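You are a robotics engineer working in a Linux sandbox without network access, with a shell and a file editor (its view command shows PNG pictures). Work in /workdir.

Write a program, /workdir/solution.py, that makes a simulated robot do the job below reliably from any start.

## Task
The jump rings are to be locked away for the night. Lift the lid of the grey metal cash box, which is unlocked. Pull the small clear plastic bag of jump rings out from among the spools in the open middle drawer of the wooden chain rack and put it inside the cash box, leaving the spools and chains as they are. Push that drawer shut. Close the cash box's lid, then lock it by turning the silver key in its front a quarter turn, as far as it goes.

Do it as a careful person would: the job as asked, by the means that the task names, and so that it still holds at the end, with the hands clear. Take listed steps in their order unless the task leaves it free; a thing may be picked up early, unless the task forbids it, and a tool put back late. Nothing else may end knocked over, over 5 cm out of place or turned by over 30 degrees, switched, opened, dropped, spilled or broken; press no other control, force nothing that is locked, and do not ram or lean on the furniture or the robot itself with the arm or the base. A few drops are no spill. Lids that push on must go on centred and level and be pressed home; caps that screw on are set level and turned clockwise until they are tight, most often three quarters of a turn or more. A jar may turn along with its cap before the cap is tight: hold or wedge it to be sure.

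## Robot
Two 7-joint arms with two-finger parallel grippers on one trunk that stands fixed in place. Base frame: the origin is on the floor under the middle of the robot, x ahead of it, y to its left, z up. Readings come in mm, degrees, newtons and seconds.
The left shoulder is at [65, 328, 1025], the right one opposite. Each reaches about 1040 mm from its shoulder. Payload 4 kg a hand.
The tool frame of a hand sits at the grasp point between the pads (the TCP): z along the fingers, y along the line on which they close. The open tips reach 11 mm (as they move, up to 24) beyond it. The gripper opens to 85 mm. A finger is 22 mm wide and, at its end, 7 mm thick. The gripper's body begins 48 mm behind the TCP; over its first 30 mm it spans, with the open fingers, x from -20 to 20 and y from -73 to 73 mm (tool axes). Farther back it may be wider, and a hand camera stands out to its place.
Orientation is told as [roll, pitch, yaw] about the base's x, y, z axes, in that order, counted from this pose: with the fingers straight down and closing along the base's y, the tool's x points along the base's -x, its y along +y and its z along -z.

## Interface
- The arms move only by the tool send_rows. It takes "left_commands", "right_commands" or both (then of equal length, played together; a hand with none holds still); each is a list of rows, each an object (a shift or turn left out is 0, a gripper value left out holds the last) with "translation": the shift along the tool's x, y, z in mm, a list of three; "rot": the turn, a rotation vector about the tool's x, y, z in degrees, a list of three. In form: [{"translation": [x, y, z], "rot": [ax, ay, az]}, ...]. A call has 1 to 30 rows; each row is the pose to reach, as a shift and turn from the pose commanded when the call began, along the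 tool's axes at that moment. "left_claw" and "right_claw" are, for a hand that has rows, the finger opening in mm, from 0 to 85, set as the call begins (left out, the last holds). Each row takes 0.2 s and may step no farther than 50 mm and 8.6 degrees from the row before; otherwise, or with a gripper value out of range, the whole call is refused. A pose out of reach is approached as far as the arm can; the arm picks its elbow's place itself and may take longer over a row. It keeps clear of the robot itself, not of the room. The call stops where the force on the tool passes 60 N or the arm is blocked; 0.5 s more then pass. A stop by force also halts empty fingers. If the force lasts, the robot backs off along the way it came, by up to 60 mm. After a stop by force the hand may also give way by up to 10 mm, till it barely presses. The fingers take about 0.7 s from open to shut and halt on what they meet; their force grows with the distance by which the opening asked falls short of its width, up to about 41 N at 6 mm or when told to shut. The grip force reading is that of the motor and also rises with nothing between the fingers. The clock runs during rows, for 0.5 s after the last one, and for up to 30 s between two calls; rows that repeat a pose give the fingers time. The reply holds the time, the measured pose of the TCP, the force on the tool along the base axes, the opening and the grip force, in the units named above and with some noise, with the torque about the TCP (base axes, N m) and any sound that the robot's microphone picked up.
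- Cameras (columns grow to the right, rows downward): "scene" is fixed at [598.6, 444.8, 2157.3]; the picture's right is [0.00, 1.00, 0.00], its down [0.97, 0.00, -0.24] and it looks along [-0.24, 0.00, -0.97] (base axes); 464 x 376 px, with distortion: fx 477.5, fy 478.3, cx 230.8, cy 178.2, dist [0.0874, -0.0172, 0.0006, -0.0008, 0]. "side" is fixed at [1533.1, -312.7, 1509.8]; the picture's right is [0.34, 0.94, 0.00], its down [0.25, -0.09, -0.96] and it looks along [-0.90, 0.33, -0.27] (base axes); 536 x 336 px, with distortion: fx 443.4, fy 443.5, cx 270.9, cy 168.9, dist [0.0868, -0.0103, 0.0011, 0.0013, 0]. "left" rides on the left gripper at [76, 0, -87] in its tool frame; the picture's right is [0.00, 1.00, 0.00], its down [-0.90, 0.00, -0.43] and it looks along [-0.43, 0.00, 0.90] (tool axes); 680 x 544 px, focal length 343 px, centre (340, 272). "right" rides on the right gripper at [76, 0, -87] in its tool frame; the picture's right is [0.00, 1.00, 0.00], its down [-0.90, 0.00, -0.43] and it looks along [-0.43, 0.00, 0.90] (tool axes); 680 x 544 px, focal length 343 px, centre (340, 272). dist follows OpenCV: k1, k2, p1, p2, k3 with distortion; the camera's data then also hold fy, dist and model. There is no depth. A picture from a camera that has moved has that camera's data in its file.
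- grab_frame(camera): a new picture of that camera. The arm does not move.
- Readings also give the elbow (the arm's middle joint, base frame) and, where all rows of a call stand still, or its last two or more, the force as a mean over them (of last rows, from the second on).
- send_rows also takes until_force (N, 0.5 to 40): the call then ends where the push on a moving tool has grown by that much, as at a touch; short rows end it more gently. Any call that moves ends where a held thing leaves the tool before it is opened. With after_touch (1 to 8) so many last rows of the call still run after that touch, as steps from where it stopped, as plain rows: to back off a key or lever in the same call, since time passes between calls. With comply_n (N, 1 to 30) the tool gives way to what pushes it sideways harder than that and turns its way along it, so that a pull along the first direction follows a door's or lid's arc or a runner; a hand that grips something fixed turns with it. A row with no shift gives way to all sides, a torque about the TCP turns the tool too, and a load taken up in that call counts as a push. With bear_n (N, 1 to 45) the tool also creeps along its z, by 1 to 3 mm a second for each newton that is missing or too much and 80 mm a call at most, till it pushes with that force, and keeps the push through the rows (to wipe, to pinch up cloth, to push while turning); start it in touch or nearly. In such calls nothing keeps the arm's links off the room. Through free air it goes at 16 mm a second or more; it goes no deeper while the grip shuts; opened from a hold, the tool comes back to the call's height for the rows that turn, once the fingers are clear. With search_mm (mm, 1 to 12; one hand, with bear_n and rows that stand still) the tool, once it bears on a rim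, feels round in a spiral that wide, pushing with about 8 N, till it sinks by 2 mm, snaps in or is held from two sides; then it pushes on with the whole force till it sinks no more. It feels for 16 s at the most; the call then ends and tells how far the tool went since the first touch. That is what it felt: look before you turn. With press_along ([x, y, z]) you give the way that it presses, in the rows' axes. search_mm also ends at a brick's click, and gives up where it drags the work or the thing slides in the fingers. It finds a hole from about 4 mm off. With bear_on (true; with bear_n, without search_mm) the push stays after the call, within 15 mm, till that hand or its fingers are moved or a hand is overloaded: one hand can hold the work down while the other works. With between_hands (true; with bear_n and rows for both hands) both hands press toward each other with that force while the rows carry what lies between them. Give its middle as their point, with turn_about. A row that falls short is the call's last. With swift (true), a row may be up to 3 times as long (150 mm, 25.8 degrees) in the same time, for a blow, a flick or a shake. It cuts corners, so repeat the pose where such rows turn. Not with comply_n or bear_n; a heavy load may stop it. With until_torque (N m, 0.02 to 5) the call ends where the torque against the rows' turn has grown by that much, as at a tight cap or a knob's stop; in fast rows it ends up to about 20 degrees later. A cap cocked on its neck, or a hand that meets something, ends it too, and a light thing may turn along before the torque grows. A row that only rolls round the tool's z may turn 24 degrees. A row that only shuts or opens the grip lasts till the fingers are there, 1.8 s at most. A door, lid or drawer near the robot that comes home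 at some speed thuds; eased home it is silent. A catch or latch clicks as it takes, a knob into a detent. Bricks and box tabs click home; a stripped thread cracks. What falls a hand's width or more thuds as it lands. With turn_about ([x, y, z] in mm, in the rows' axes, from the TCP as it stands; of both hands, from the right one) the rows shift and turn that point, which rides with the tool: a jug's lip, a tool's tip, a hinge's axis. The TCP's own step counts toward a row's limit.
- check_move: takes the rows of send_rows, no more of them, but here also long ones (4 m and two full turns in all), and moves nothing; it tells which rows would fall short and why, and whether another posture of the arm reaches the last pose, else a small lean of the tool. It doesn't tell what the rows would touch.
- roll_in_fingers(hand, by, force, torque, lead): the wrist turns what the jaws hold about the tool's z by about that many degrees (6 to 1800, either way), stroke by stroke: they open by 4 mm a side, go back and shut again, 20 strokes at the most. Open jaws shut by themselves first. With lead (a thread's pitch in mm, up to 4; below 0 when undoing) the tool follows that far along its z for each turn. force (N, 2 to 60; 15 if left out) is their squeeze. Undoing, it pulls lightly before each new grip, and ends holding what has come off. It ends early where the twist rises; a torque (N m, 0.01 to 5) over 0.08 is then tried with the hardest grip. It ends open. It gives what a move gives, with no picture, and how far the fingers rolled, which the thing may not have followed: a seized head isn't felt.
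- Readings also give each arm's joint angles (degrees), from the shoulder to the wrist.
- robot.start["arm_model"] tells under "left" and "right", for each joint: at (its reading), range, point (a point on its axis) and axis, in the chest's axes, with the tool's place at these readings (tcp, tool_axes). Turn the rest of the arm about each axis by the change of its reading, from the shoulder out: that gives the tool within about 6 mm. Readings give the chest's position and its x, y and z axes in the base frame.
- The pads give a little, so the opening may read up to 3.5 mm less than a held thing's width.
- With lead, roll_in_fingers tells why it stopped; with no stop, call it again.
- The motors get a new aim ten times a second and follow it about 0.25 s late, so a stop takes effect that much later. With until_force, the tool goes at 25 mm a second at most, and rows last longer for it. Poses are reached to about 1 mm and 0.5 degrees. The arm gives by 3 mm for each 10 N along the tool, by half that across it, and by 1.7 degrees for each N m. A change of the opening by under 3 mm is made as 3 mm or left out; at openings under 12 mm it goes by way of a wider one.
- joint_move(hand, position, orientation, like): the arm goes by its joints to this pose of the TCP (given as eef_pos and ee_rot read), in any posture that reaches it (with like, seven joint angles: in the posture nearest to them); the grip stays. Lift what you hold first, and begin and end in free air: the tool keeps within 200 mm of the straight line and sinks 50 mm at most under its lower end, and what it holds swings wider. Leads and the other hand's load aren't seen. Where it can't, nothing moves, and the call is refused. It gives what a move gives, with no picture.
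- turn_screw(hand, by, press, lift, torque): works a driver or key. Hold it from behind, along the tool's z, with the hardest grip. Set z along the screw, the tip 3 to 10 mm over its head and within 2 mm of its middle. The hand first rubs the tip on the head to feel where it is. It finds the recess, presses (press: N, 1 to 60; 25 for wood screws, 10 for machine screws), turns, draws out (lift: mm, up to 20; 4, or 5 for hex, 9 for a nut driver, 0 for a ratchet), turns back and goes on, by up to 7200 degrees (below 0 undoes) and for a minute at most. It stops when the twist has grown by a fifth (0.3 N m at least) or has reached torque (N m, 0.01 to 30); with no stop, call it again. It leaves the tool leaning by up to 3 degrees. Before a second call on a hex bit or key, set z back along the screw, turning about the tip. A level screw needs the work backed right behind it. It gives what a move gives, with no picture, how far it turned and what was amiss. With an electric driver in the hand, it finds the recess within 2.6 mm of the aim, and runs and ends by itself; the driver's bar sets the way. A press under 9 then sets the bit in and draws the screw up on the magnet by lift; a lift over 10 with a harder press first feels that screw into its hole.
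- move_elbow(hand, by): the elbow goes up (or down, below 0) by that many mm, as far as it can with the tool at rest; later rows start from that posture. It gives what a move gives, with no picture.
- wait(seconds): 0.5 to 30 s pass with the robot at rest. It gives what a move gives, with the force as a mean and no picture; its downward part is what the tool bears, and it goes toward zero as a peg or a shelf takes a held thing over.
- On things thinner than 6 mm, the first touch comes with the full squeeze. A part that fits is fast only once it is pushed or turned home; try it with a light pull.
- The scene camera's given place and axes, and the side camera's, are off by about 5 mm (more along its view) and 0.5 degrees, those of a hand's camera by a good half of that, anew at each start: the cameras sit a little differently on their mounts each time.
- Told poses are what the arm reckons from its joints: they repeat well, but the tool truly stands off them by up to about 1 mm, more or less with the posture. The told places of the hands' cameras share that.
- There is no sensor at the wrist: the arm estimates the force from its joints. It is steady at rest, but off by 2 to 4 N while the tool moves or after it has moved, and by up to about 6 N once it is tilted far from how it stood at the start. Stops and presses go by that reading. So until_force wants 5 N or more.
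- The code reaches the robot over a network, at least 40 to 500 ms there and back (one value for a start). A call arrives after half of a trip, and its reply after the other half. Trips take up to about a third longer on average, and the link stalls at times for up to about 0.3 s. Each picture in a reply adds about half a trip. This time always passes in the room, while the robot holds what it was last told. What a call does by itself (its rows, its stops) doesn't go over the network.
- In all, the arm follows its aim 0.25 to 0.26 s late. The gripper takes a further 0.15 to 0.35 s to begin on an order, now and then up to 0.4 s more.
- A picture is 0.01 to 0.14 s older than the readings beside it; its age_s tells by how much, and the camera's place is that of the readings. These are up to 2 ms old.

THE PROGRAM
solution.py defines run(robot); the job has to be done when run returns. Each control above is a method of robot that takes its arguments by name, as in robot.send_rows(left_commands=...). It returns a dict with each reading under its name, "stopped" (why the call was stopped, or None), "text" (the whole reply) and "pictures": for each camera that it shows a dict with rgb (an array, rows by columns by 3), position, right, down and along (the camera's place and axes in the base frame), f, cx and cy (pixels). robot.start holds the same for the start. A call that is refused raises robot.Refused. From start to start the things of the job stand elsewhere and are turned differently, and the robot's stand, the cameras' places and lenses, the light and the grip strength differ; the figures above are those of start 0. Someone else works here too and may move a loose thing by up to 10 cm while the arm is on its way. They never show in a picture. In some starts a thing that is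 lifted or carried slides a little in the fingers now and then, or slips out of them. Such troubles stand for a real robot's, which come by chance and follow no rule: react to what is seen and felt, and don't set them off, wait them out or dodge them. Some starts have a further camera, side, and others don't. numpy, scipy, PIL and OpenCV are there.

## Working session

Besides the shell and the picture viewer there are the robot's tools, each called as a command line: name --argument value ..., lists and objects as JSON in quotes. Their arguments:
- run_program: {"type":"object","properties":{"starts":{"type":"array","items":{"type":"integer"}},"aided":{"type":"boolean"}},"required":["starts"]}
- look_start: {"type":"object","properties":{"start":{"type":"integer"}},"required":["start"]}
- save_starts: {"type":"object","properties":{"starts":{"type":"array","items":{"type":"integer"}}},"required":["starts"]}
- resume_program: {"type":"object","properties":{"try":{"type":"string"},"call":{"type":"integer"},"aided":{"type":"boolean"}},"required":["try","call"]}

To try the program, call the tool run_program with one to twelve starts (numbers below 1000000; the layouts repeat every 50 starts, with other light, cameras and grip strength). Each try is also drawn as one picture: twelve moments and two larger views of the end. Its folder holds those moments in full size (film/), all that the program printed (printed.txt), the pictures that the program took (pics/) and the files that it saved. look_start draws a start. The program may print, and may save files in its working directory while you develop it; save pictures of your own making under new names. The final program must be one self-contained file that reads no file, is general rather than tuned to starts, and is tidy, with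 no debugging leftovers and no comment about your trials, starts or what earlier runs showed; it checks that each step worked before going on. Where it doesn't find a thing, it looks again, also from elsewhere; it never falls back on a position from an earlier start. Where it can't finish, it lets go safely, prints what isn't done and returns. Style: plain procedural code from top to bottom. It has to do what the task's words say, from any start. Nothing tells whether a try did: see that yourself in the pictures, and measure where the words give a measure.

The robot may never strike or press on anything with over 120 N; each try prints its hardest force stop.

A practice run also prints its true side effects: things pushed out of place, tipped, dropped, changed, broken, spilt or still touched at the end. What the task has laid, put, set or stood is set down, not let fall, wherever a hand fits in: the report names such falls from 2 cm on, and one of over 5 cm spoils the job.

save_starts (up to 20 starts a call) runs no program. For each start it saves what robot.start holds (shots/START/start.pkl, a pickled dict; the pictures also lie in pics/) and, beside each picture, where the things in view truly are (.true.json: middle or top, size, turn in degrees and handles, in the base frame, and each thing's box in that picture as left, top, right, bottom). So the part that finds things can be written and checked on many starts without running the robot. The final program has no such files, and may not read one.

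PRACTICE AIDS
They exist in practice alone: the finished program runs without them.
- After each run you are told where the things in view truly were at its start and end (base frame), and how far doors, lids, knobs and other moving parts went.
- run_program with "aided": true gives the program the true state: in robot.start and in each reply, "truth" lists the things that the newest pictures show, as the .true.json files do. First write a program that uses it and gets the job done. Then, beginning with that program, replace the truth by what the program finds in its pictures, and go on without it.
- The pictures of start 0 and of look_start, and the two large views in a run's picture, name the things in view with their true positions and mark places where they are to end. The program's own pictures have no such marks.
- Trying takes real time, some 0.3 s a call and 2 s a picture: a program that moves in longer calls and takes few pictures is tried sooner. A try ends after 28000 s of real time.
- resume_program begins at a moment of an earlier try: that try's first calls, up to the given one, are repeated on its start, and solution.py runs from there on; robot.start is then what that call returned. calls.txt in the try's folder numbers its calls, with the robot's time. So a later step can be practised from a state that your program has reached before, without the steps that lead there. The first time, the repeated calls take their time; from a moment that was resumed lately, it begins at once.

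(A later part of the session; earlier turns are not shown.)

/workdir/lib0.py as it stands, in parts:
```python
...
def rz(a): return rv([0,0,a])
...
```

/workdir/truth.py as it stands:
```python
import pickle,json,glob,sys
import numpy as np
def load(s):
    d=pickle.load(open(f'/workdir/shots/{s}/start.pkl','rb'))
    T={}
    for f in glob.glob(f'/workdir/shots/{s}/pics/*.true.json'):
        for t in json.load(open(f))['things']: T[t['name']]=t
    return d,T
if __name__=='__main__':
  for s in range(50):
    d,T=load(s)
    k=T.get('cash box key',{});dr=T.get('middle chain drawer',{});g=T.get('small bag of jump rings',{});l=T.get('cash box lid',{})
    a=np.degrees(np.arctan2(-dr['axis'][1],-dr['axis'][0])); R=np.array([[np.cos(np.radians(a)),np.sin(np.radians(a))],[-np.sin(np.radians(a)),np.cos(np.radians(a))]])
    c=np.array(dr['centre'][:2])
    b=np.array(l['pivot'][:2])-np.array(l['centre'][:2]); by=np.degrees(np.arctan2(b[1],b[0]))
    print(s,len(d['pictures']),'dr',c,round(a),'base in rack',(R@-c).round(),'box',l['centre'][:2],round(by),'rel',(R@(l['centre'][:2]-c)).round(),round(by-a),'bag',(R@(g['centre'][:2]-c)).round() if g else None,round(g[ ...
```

View /workdir/v/a.png

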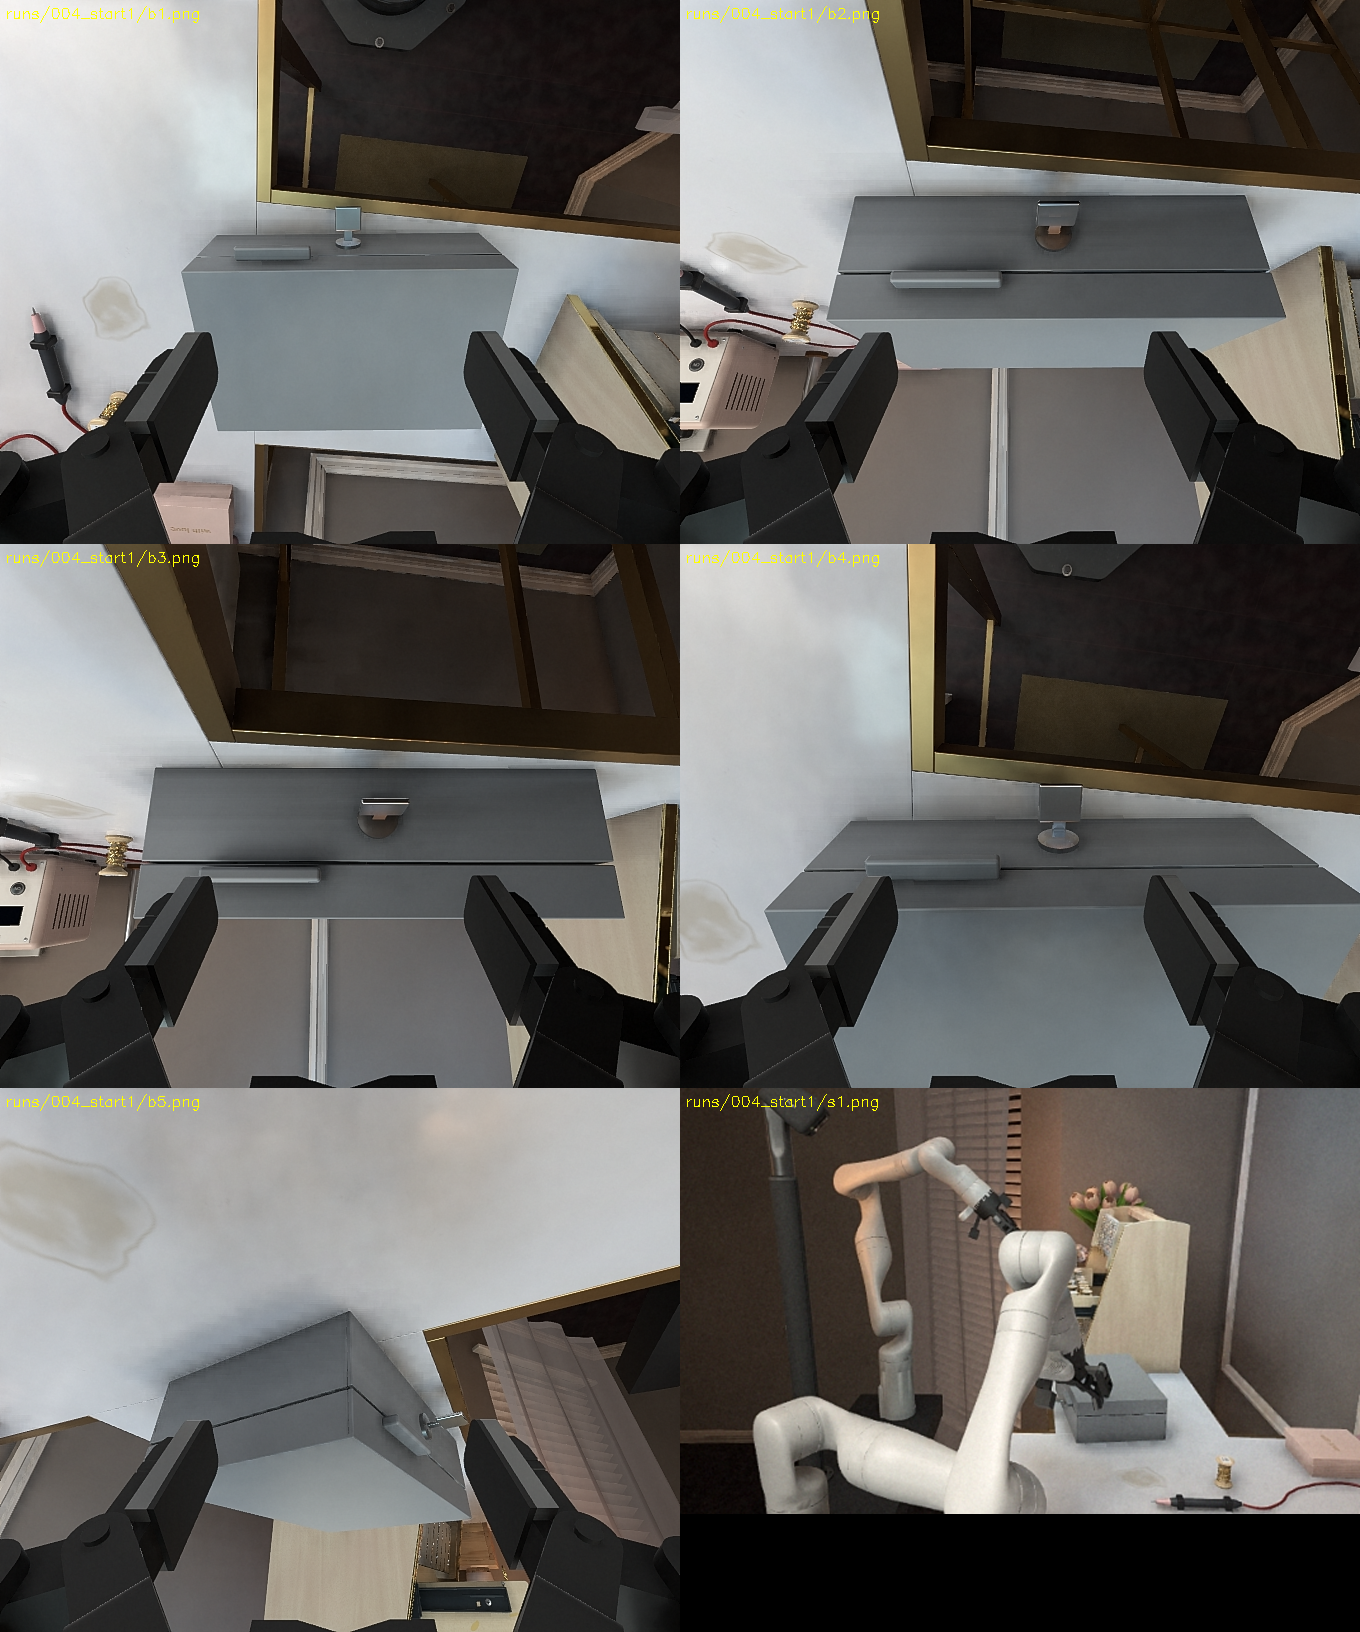

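View /workdir/v/b.png

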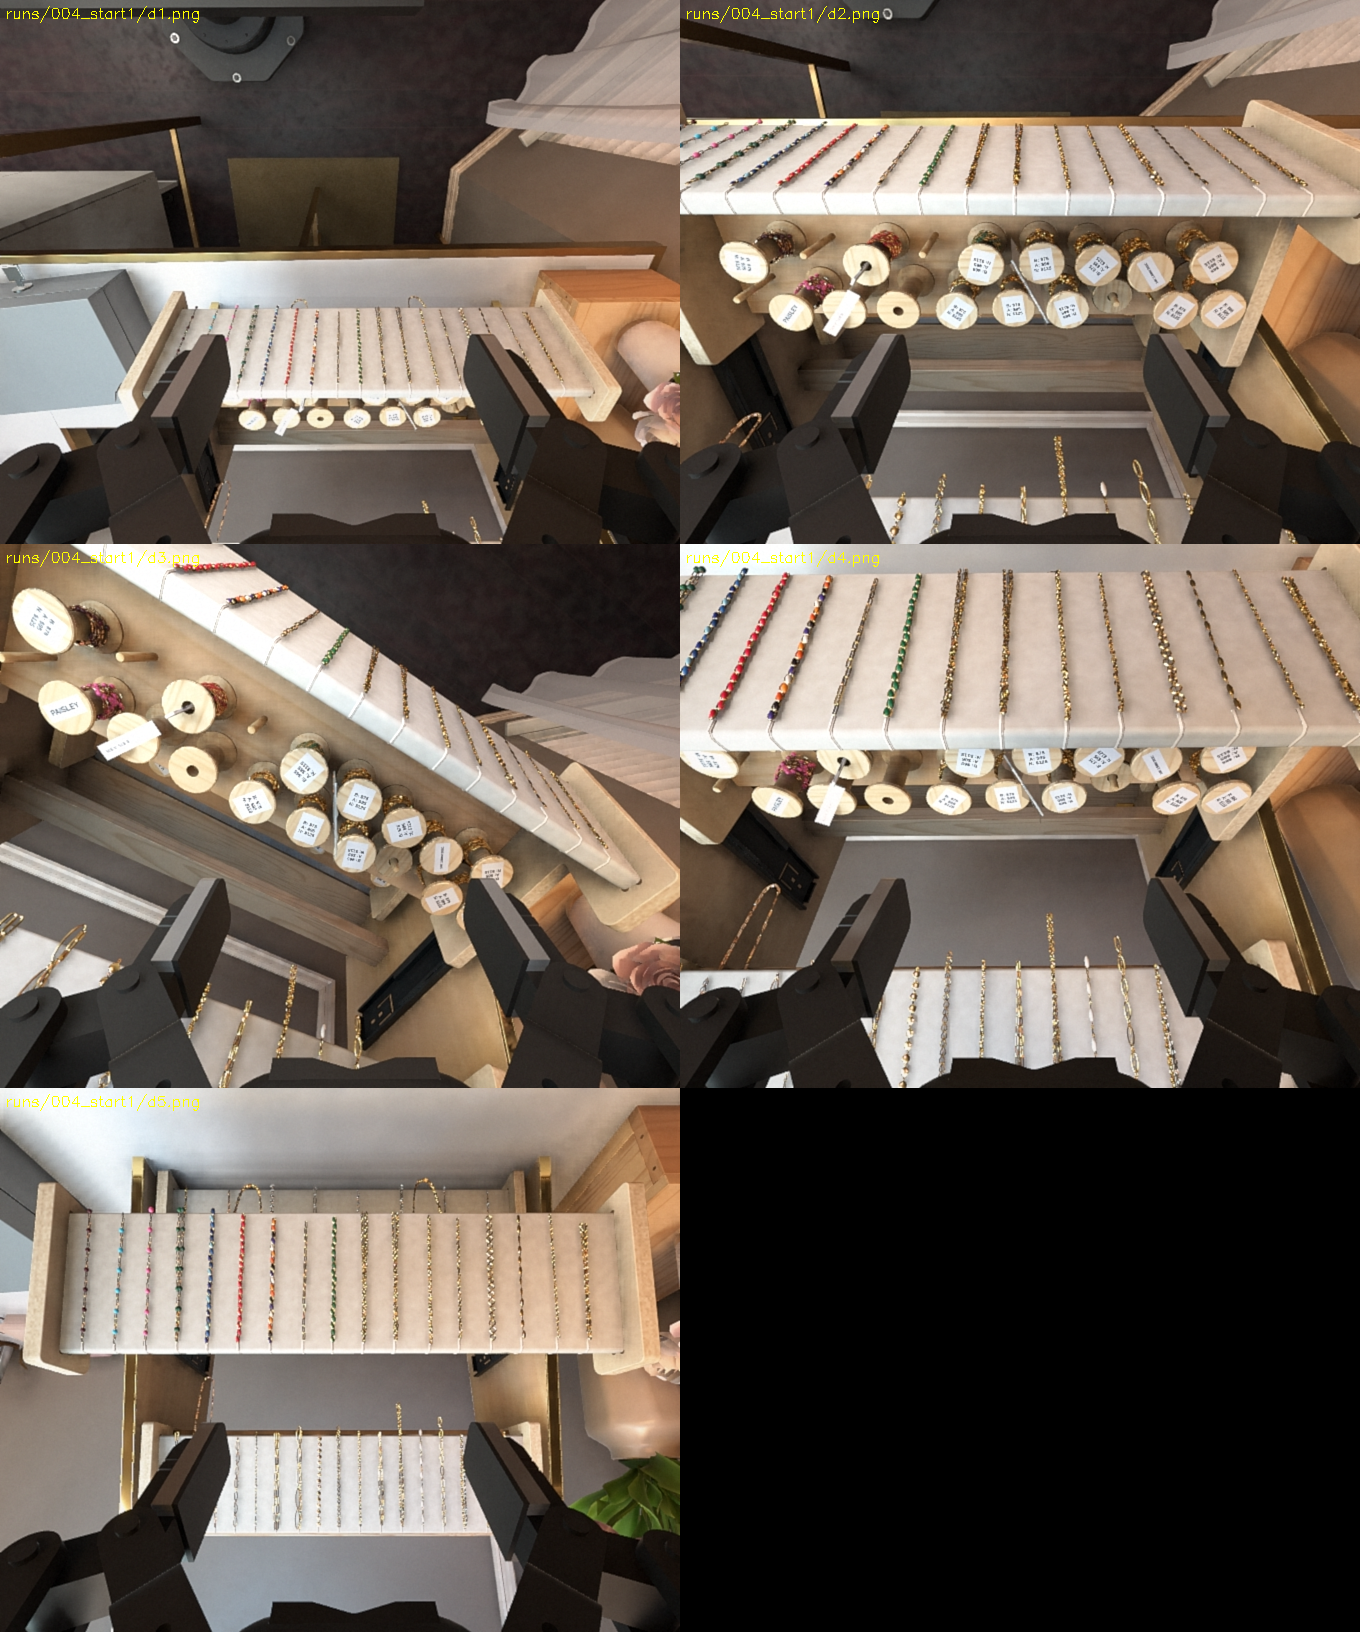

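```bash
cd /workdir; cat > crop.py <<'E'
import sys,cv2,numpy as np
out=sys.argv[1]; ims=[]
for a in sys.argv[2:]:
    f,x,y,w,h,k=a.split(','); x,y,w,h,k=int(x),int(y),int(w),int(h),int(k)
    im=cv2.imread(f)[y:y+h,x:x+w]; im=cv2.resize(im,None,fx=k,fy=k,interpolation=cv2.INTER_CUBIC)
    st=10 if k>=5 else 20 if k>=3 else 50
    for gx in range((x+st-1)//st*st,x+w,st):
        cv2.line(im,(int((gx-x+.5)*k),0),(int((gx-x+.5)*k),6),(0,255,255)); cv2.putText(im,str(gx),(int((gx-x+.5)*k)-10,18),0,.35,(0,255,255))
    for gy in range((y+st-1)//st*st,y+h,st):
        cv2.line(im,(0,int((gy-y+.5)*k)),(6,int((gy-y+.5)*k)),(0,255,255)); cv2.putText(im,str(gy),(8,int((gy-y+.5)*k)+4),0,.35,(0,255,255))
    ims.append(im)
H=max(i.shape[0] for i in ims);W=max(i.shape[1] for i in ims)
ims=[np.pad(i,((0,H-i.shape[0]),(0,W-i.shape[1]),(0,0))) for i in ims]
n=max(1,min(len(ims),1900//W))
while len(ims)%n: ims.append(ims[0]*0)
cv2.imwrite(out,np.vstack([np.hstack(ims[i:i+n]) for i in range(0,len(ims),n)]))
E
R=runs/004_start1; python3 crop.py v/a.png $R/d2.png,270,200,150,140,6 $R/d3.png,260,190,150,140,6 $R/b4.png,170,225,260,130,3 $R/b5.png,340,290,150,100,6
```

```text
(no output)
```

View /workdir/v/a.png

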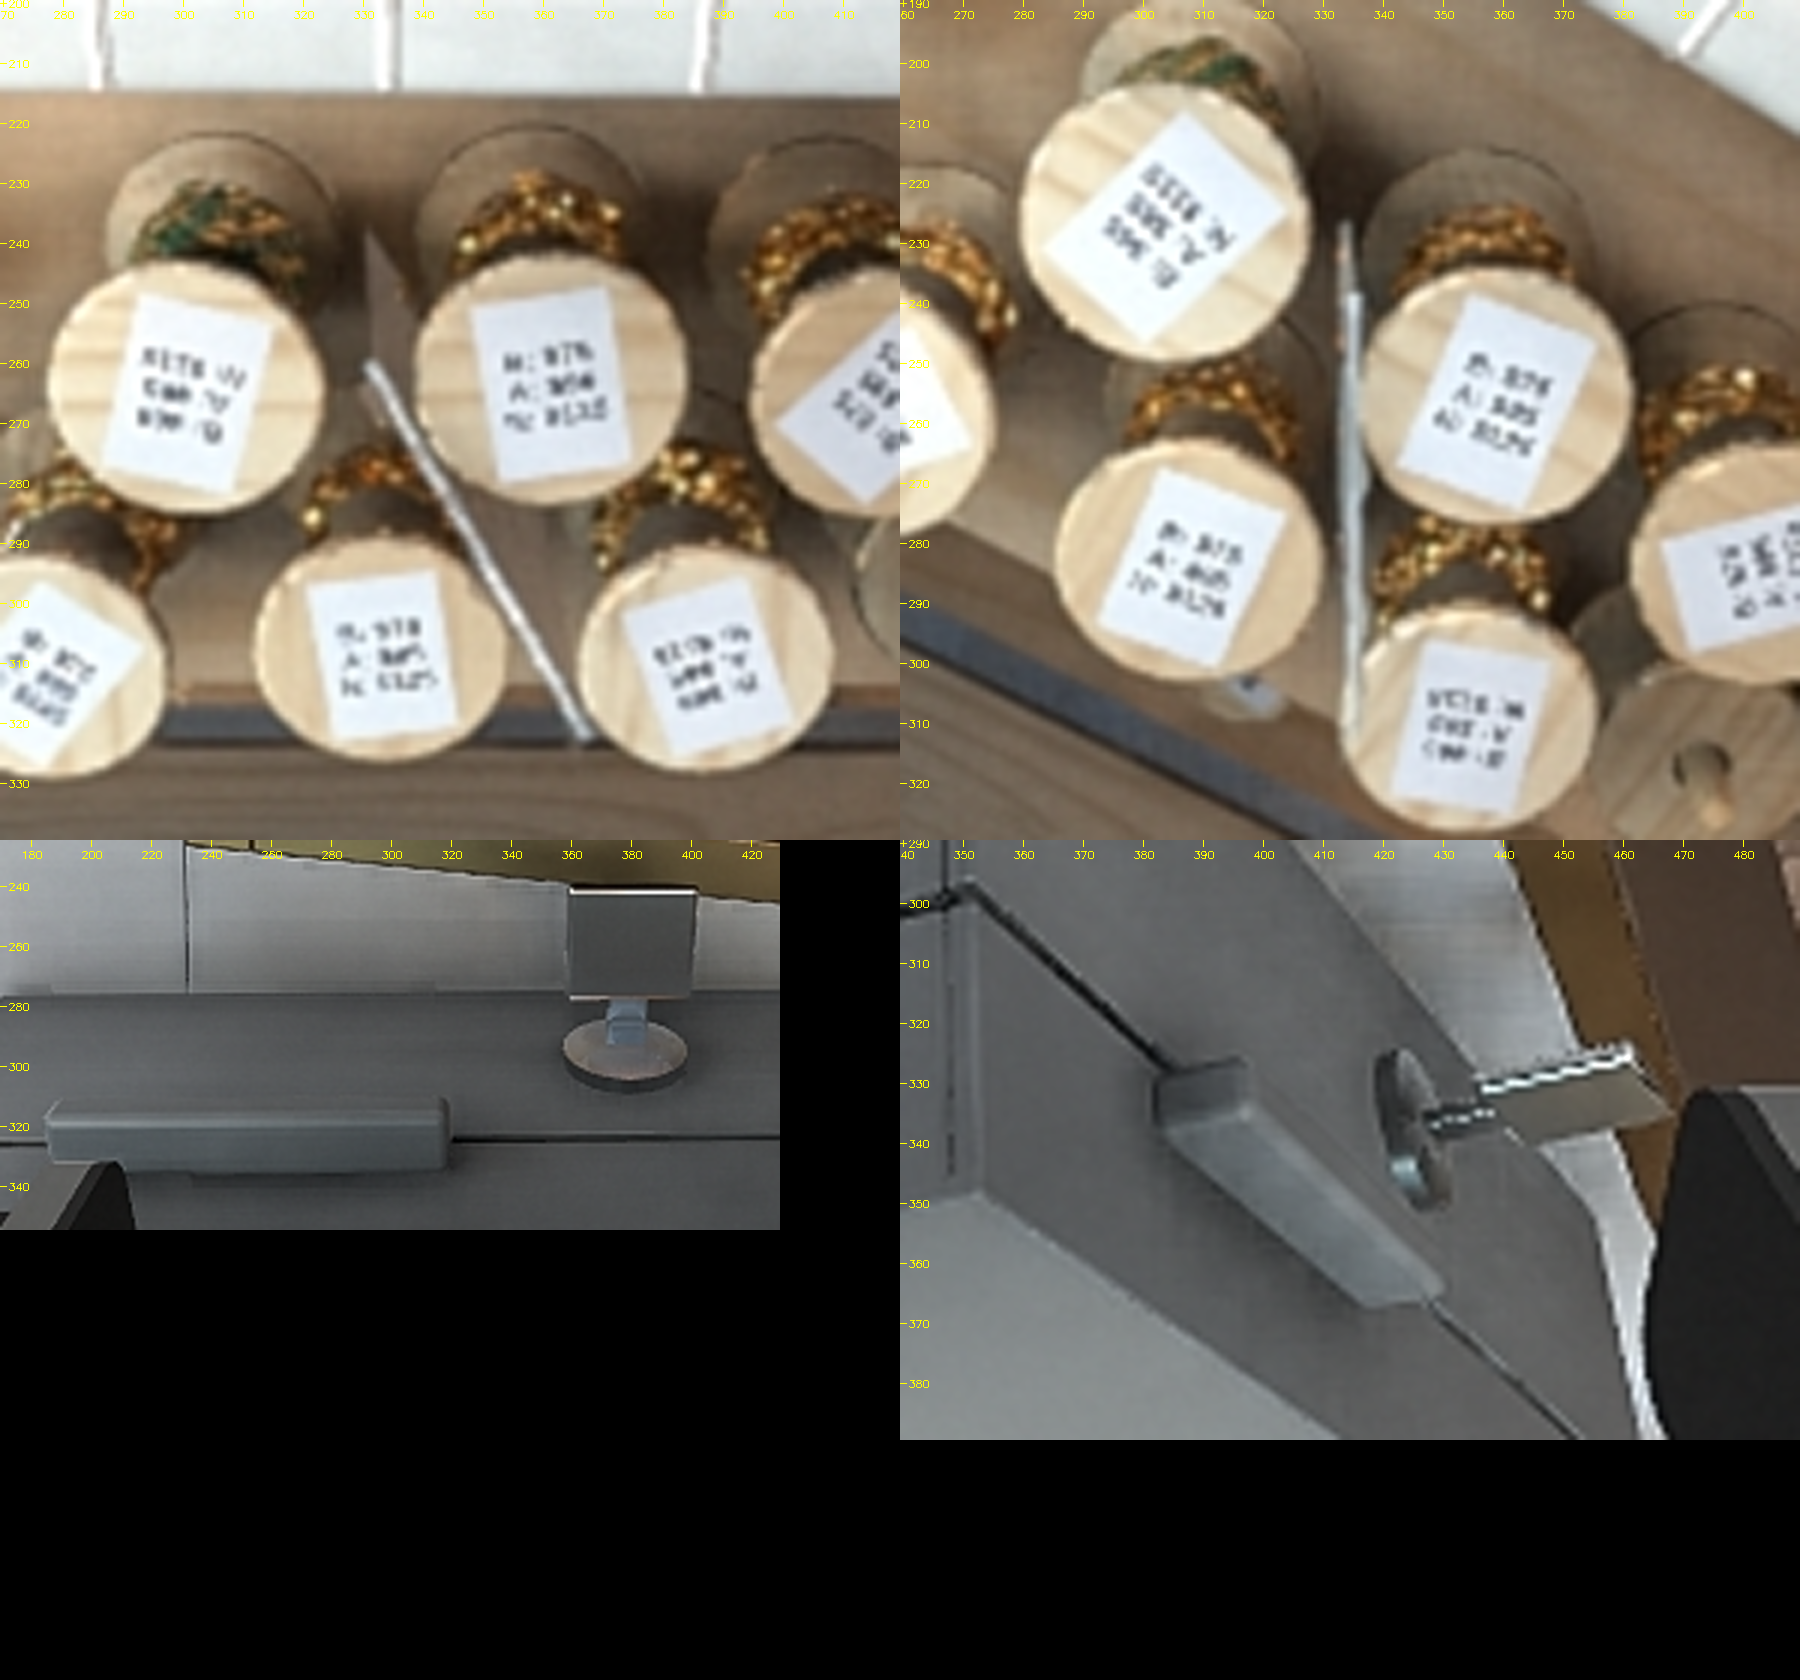

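```bash
cd /workdir; cat > geo.py <<'E'
import numpy as np,pickle,cv2
from lib0 import *
def cam(f): return pickle.load(open(f+'.pkl','rb'))[0]
def ray(c,u,v):
    d=np.array(c['right'])*(u-c['cx'])/c['f']+np.array(c['down'])*(v-c['cy'])/c['f']+np.array(c['along']); return np.array(c['position']),d/np.linalg.norm(d)
def proj(c,P):
    q=(np.atleast_2d(P)-c['position'])@np.array([c['right'],c['down'],c['along']]).T
    return q[:,:2]/q[:,2:]*c['f']+[c['cx'],c['cy']]
def tri(*obs):
    A=np.zeros((3,3));b=np.zeros(3)
    for c,u,v in obs:
        o,d=ray(c,u,v);M=np.eye(3)-np.outer(d,d);A+=M;b+=M@o
    P=np.linalg.solve(A,b); return P,[np.round(proj(c,P)[0]-[u,v],1) for c,u,v in obs]
def onz(c,u,v,z):
    o,d=ray(c,u,v); return o+d*(z-o[2])/d[2]
E
python3 - <<'E'
from geo import *
from truth import load
R='runs/004_start1/'
b={i:cam(R+f'b{i}') for i in range(1,6)}
d,T=load(1); print(T['cash box lid'],T['cash box key'])
k=np.array([510,-84,0.]); B=rz(7.0)
def show(n,*o):
    P,e=tri(*[(b[i],u,v) for i,u,v in o]); print(n,(B.T@(P-k)).round(1),e)
show('lid top FR',(1,182,271),(2,147,318),(3,133,374),(4,85,367))
show('lid top FL',(1,519,268),(2,606,317),(3,626,373))
show('foot FR',(1,217,236),(2,175,196),(3,155,224),(4,171,276))
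show('foot FL',(1,480,233),(2,564,195),(3,596,225),(4,573,272))
show('gap R',(2,158,272),(3,142,319),(4,123,326))
show('gap L',(2,590,272),(3,612,319),(4,638,321))
for n,u,v in [('BR',217,431),('BL',484,428)]: print(n,(B.T@(onz(b[1],u,v,1018)-k)).round(1))
show('key out R',(4,360,241),(1,335,208),(2,358,202),(3,362,255))
show('key out L',(4,402,242),(1,361,208),(2,400,202),(3,409,255))
show('key in R',(4,359,277),(1,335,230),(2,356,224),(3,358,271))
show('lip out top L',(4,319,318),(1,310,253),(2,321,281),(3,319,332))
show('lip out top R',(4,186,320),(1,234,253),(2,211,281))
E
R=runs/004_start1; python3 crop.py v/a.png $R/b2.png,190,180,240,130,4 $R/b3.png,190,230,240,130,4 $R/b1.png,220,190,160,90,6 $R/b1.png,170,220,380,230,2
```

```text
{'name': 'cash box lid', 'centre': [590.0, -75.0, 1016.0], 'handles': [[510.0, -144.0, 1000.0]], 'moves': 'turns', 'axis': [-0.12, 0.99, 0.0], 'pivot': [678.0, -63.0, 994.0], 'now': -0.0, 'shut_open': [0.0, 105.0], 'box': [0, 391, 39, 464]} {'name': 'cash box key', 'centre': [501.0, -81.0, 969.0], 'handles': [[486.0, -87.0, 970.0]], 'moves': 'turns', 'axis': [-0.99, -0.12, 0.0], 'pivot': [510.0, -84.0, 970.0], 'now': 90.0, 'shut_open': [0.0, 90.0]}
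lid top FR [-2.0000e-01 -1.2730e+02  1.0237e+03] [array([-0.8,  0.6]), array([-0.1,  2.4]), array([ 1.8, -1.7]), array([ 0. , -3.2])]
lid top FL [  -1.2  126.4 1022.8] [array([ 1. , -0.6]), array([-0.,  0.]), array([-2.1, -0.3])]
foot FR [ 5.000e-01 -1.283e+02  9.403e+02] [array([-0.5, -0.5]), array([0.1, 1.1]), array([ 0.9, -0.9]), array([-0.1,  0.1])]
foot FL [-4.000e-01  1.271e+02  9.403e+02] [array([ 0.2, -0.4]), array([1.4, 0.6]), array([-0.9, -0.4]), array([-1.3,  0.3])]
gap R [   0.  -127.6  995.4] [array([-0.4,  1.7]), array([ 0.6, -1.3]), array([-0.1, -0.8])]
gap L [1.000e-01 1.267e+02 9.949e+02] [array([-0.4, -0. ]), array([ 0., -0.]), array([ 0.5, -0.1])]
BR [ 176.3 -131.  1018. ]
BL [ 173.8  131.2 1018. ]
key out R [-33.6 -11.2 969.6] [array([-1.1, -0.2]), array([ 1.2, -0.1]), array([-0.3,  0.8]), array([-0.8, -0.5])]
key out L [-33.2  10.9 969.4] [array([-0.6, -0.9]), array([1.2, 0.1]), array([-0.8,  0.9]), array([-0.7, -0.4])]
key in R [-14.5 -11.6 971.9] [array([-1.3, -1.2]), array([1. , 0.2]), array([-0.5,  1.8]), array([ 0.1, -1.1])]
lip out top L [  -7.   -31.5 1003.1] [array([-1. ,  2.4]), array([ 0.6, -1.2]), array([-0.4, -0.3]), array([ 0.3, -0.1])]
lip out top R [  -6.9  -92.7 1002.9] [array([-0.4,  1.3]), array([-0.1, -0.6]), array([ 0.3, -0.4])]
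```

View /workdir/v/a.png

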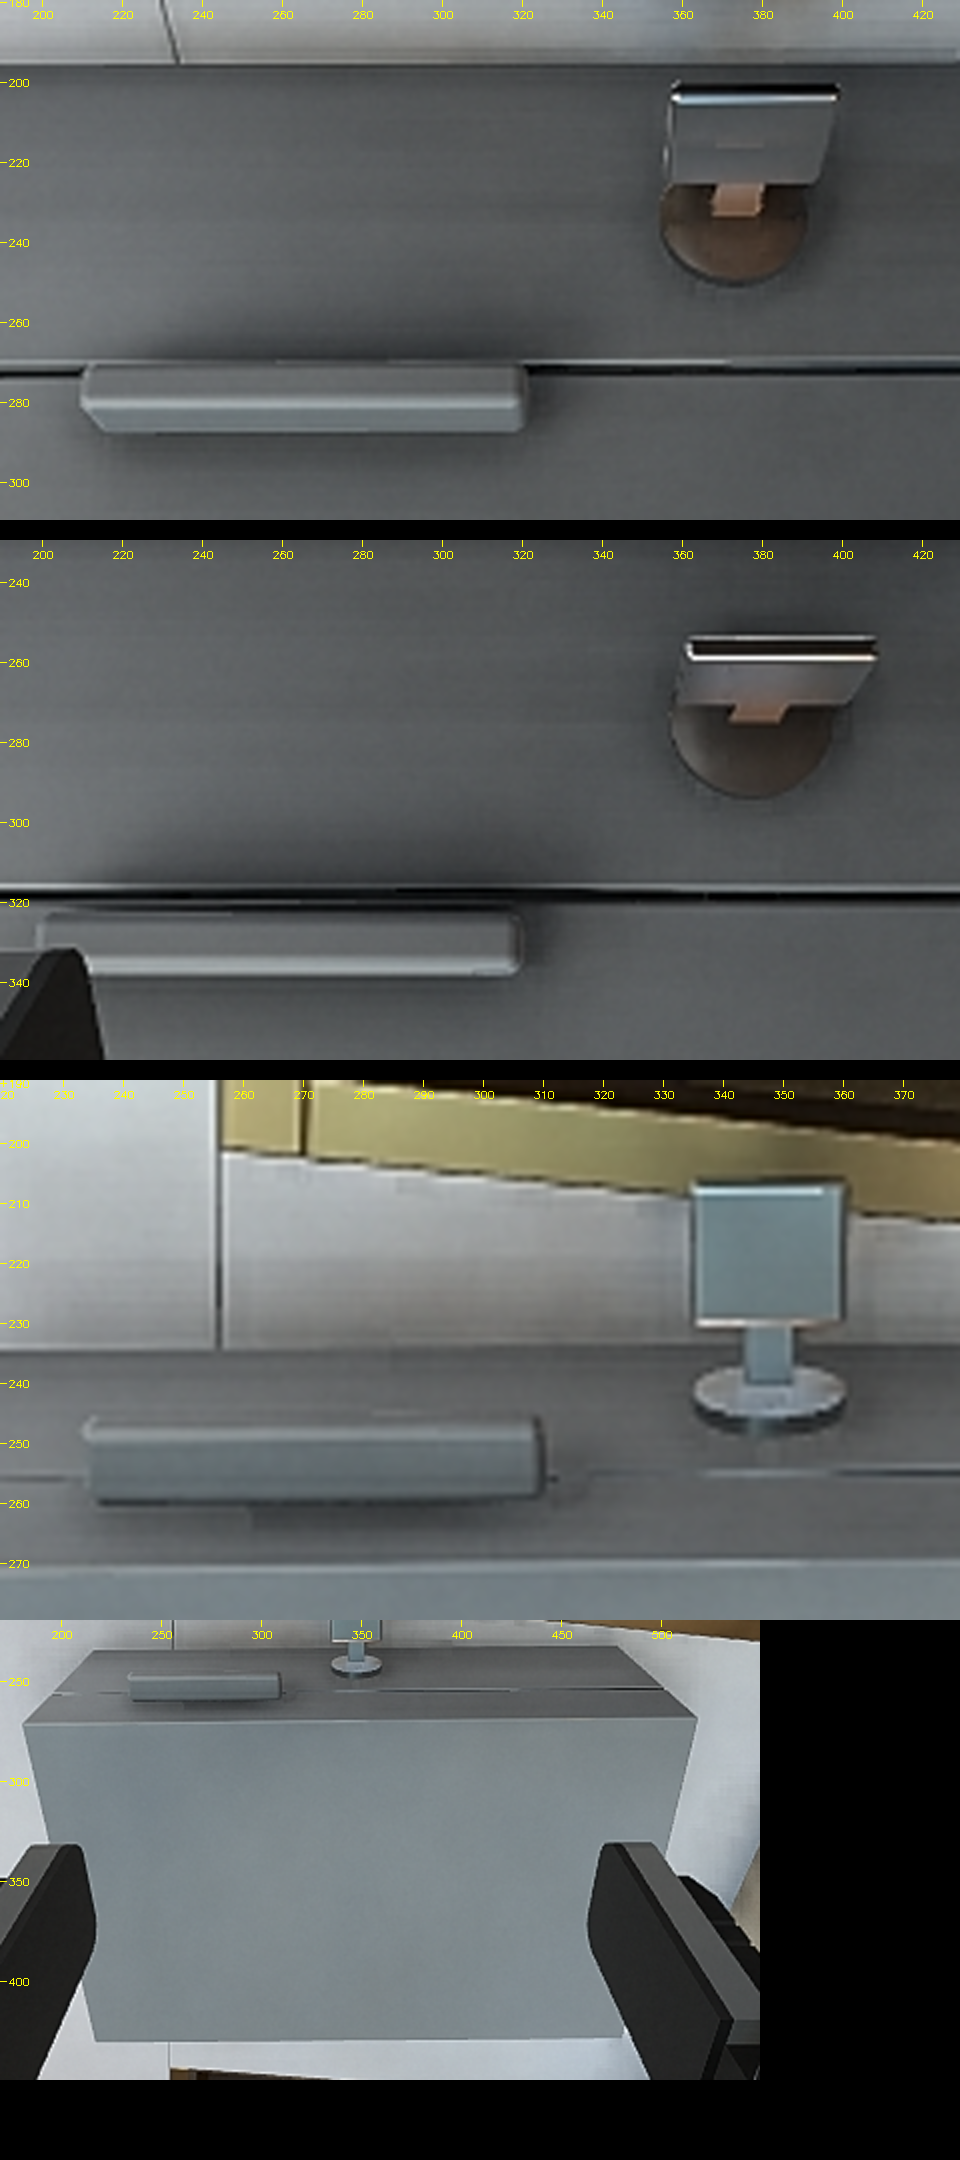

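```bash
cd /workdir; python3 - <<'E'
from truth import load
import numpy as np
for s in range(0,50,3):
    d,T=load(s); print(s,d['left_joint angles'],d['left_elbow'],d['right_joint angles'],d['right_elbow'])
E
cat > kin.py <<'E'
import numpy as np
def rodr(a,t):
    K=np.array([[0,-a[2],a[1]],[a[2],0,-a[0]],[-a[1],a[0],0]]); return np.eye(3)+np.sin(t)*K+(1-np.cos(t))*K@K
def fk(m,q):
    R=np.eye(3);t=np.zeros(3);P=[];A=[]
    for i in range(7):
        a=np.array(m['axis'][i]);a/=np.linalg.norm(a);p=np.array(m['point'][i])
        P.append(R@p+t);A.append(R@a)
        Q=rodr(a,np.radians(q[i]-m['at'][i])); t=R@(p-Q@p)+t; R=R@Q
    return np.array(P),np.array(A),R@m['tcp']+t,R@np.array(m['tool_axes']).T
E
python3 - <<'E'
from truth import load
from kin import *
np.set_printoptions(precision=3,suppress=True)
for s in (0,1,7):
  d,T=load(s)
  for h in ('left','right'):
    P,A,p,R=fk(d['arm_model'][h],np.zeros(7)); print(s,h); print(np.c_[P,A]); print(p,R.round(2).tolist())
E
R=runs/004_start1; python3 crop.py v/a.png $R/d5.png,0,40,680,440,2 $R/d1.png,60,220,620,260,2
```

```text
0 [112.2, -36.9, 63.9, 92.8, 33.6, 103.0, 134.8] [162.1, 556.0, 1365.0] [79.7, 20.9, 111.0, 92.9, -19.5, 94.6, -149.0] [102.1, -180.0, 1416.1]
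3 [-108.6, -19.9, -78.2, 89.7, -19.5, 94.2, -150.4] [98.0, 185.0, 1417.9] [80.8, -7.4, 74.2, 92.9, 7.1, 89.1, 173.2] [62.1, -379.1, 1443.2]
6 [110.2, -34.6, 65.5, 92.8, 31.9, 101.2, 137.8] [149.1, 546.0, 1374.9] [-107.8, -18.1, -79.9, 89.8, -17.9, 93.2, -152.5] [92.1, -195.9, 1423.0]
9 [-108.5, -19.7, -78.4, 89.8, -19.3, 94.0, -150.5] [97.0, 187.0, 1418.9] [80.7, -7.4, 74.2, 92.9, 7.1, 89.1, 173.2] [62.1, -378.8, 1442.9]
12 [-65.0, 33.4, -108.7, 89.9, 32.0, 100.2, 139.3] [143.0, 540.9, 1380.0] [-107.7, -17.4, -80.8, 89.9, -17.1, 92.9, -153.5] [89.9, -200.8, 1424.0]
15 [103.6, -27.0, 70.5, 92.8, 25.5, 96.0, 147.6] [112.9, 508.2, 1403.0] [80.8, -7.4, 74.3, 93.0, 7.1, 89.1, 173.2] [61.8, -378.9, 1443.1]
18 [108.1, -32.2, 67.2, 92.9, 29.9, 99.3, 140.8] [137.0, 535.1, 1384.0] [-108.3, -18.7, -79.2, 90.0, -18.6, 93.6, -151.6] [94.1, -192.9, 1420.9]
21 [110.3, -34.6, 65.6, 92.8, 31.8, 101.2, 137.8] [150.1, 547.1, 1374.2] [-107.8, -18.1, -79.8, 89.8, -17.9, 93.2, -152.5] [92.0, -196.1, 1423.1]
24 [113.2, -37.8, 63.3, 92.8, 34.4, 103.8, 133.5] [168.0, 559.9, 1361.0] [104.6, -28.0, 69.9, 92.9, 26.4, 96.7, 146.2] [118.0, -514.0, 1398.9]
27 [-109.3, -21.4, -76.9, 89.9, -20.8, 94.7, -148.5] [103.0, 177.1, 1413.9] [104.3, -27.7, 70.1, 92.9, 26.1, 96.5, 146.7] [115.9, -512.1, 1400.0]
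30 [-108.0, -18.6, -79.4, 89.9, -18.3, 93.5, -151.9] [92.8, 193.1, 1422.1] [-107.8, -17.9, -80.0, 89.8, -17.8, 93.2, -152.7] [91.0, -198.0, 1423.0]
33 [-108.3, -19.3, -78.8, 89.8, -19.0, 93.8, -151.1] [95.2, 189.0, 1419.8] [-107.7, -17.8, -80.0, 89.9, -17.8, 93.2, -152.6] [91.1, -199.0, 1424.0]
36 [-65.0, 33.3, -108.7, 89.9, 32.0, 100.2, 139.3] [143.1, 541.0, 1380.0] [-107.7, -17.4, -80.8, 89.8, -17.1, 92.9, -153.5] [90.1, -200.9, 1424.9]
39 [-109.6, -21.8, -76.5, 89.8, -21.3, 95.1, -147.9] [105.1, 174.0, 1413.0] [-109.3, -21.2, -77.0, 89.9, -20.8, 94.7, -148.6] [103.1, -177.1, 1415.1]
42 [-107.7, -17.9, -80.1, 89.8, -17.6, 93.2, -152.9] [91.0, 198.1, 1422.9] [-107.8, -18.1, -79.8, 89.8, -17.9, 93.2, -152.5] [91.8, -196.2, 1422.9]
45 [-108.0, -18.6, -79.4, 89.9, -18.4, 93.5, -151.9] [93.0, 192.9, 1422.0] [-107.8, -17.9, -80.0, 89.9, -17.7, 93.2, -152.7] [91.0, -198.1, 1423.0]
48 [113.2, -37.9, 63.3, 92.8, 34.3, 103.8, 133.5] [168.2, 560.0, 1361.0] [104.6, -28.1, 69.9, 92.9, 26.4, 96.7, 146.3] [118.0, -513.9, 1398.9]
0 left
[[  60.     330.    -128.4      0.       0.      -1.   ]
 [  59.962  335.385    0.      -0.       1.       0.   ]
 [  60.004  341.765  210.344   -0.      -0.       1.   ]
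 [  59.988  335.425  420.705    0.       1.      -0.   ]
 [  59.965  329.034  629.086   -0.       0.       1.   ]
 [  59.976  328.927  735.032    0.       1.      -0.   ]
 [  59.957  328.671  902.432   -0.       0.       1.   ]]
[  59.97   328.659 1044.532] [[-1.0, -0.0, -0.0], [0.0, -1.0, 0.0], [-0.0, 0.0, 1.0]]
0 right
[[  60.    -330.    -128.4      0.       0.       1.   ]
 [  59.966 -335.393    0.      -0.       1.       0.   ]
 [  59.964 -341.772  210.404   -0.      -0.      -1.   ]
 [  59.906 -335.409  420.727   -0.       1.      -0.   ]
 [  59.881 -328.991  629.194   -0.       0.      -1.   ]
 [  59.923 -328.795  735.102   -0.       1.       0.   ]
 [  59.946 -328.685  902.502   -0.       0.      -1.   ]]
[  59.941 -328.709 1044.603] [[-1.0, 0.0, 0.0], [-0.0, -1.0, -0.0], [0.0, -0.0, 1.0]]
1 left
[[  60.     330.    -128.4      0.       0.      -1.   ]
 [  60.002  335.412    0.       0.       1.       0.   ]
 [  60.005  341.696  210.338   -0.      -0.       1.   ]
 [  59.979  335.308  420.728   -0.       1.       0.   ]
 [  59.926  328.887  629.134    0.       0.       1.   ]
 [  59.953  328.747  735.081   -0.       1.       0.   ]
 [  59.957  328.584  902.581   -0.      -0.       1.   ]]
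[  59.95   328.591 1044.581] [[-1.0, 0.0, -0.0], [0.0, -1.0, -0.0], [-0.0, -0.0, 1.0]]
1 right
[[  60.    -330.    -128.4      0.       0.       1.   ]
 [  60.045 -335.385    0.       0.       1.       0.   ]
 [  60.025 -341.805  210.348   -0.       0.      -1.   ]
 [  59.985 -335.444  420.792   -0.       1.       0.   ]
 [  59.981 -329.054  629.26    -0.       0.      -1.   ]
 [  60.012 -328.906  735.132   -0.       1.       0.   ]
 [  59.997 -328.694  902.632   -0.       0.      -1.   ]]
[  60.022 -328.703 1044.632] [[-1.0, 0.0, 0.0], [-0.0, -1.0, -0.0], [0.0, -0.0, 1.0]]
7 left
[[  60.     330.    -128.4      0.       0.      -1.   ]
 [  60.     335.331    0.      -0.       1.       0.   ]
 [  60.033  341.739  210.377   -0.      -0.       1.   ]
 [  60.01   335.359  420.787    0.       1.       0.   ]
 [  59.986  329.028  629.266   -0.      -0.       1.   ]
 [  59.999  328.85   735.212    0.       1.       0.   ]
 [  60.074  328.645  902.712   -0.      -0.       1.   ]]
[  60.062  328.719 1044.712] [[-1.0, -0.0, -0.0], [0.0, -1.0, -0.0], [-0.0, -0.0, 1.0]]
7 right
[[  60.    -330.    -128.4      0.       0.       1.   ]
 [  59.976 -335.36     0.       0.       1.       0.   ]
 [  59.965 -341.746  210.363    0.      -0.      -1.   ]
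 [  59.938 -335.378  420.755    0.       1.      -0.   ]
 [  59.925 -328.952  629.174    0.      -0.      -1.   ]
 [  59.917 -328.772  735.166    0.       1.      -0.   ]
 [  59.911 -328.634  902.666    0.       0.      -1.   ]]
[  59.829 -328.654 1044.666] [[-1.0, 0.0, -0.0], [-0.0, -1.0, -0.0], [-0.0, -0.0, 1.0]]
```

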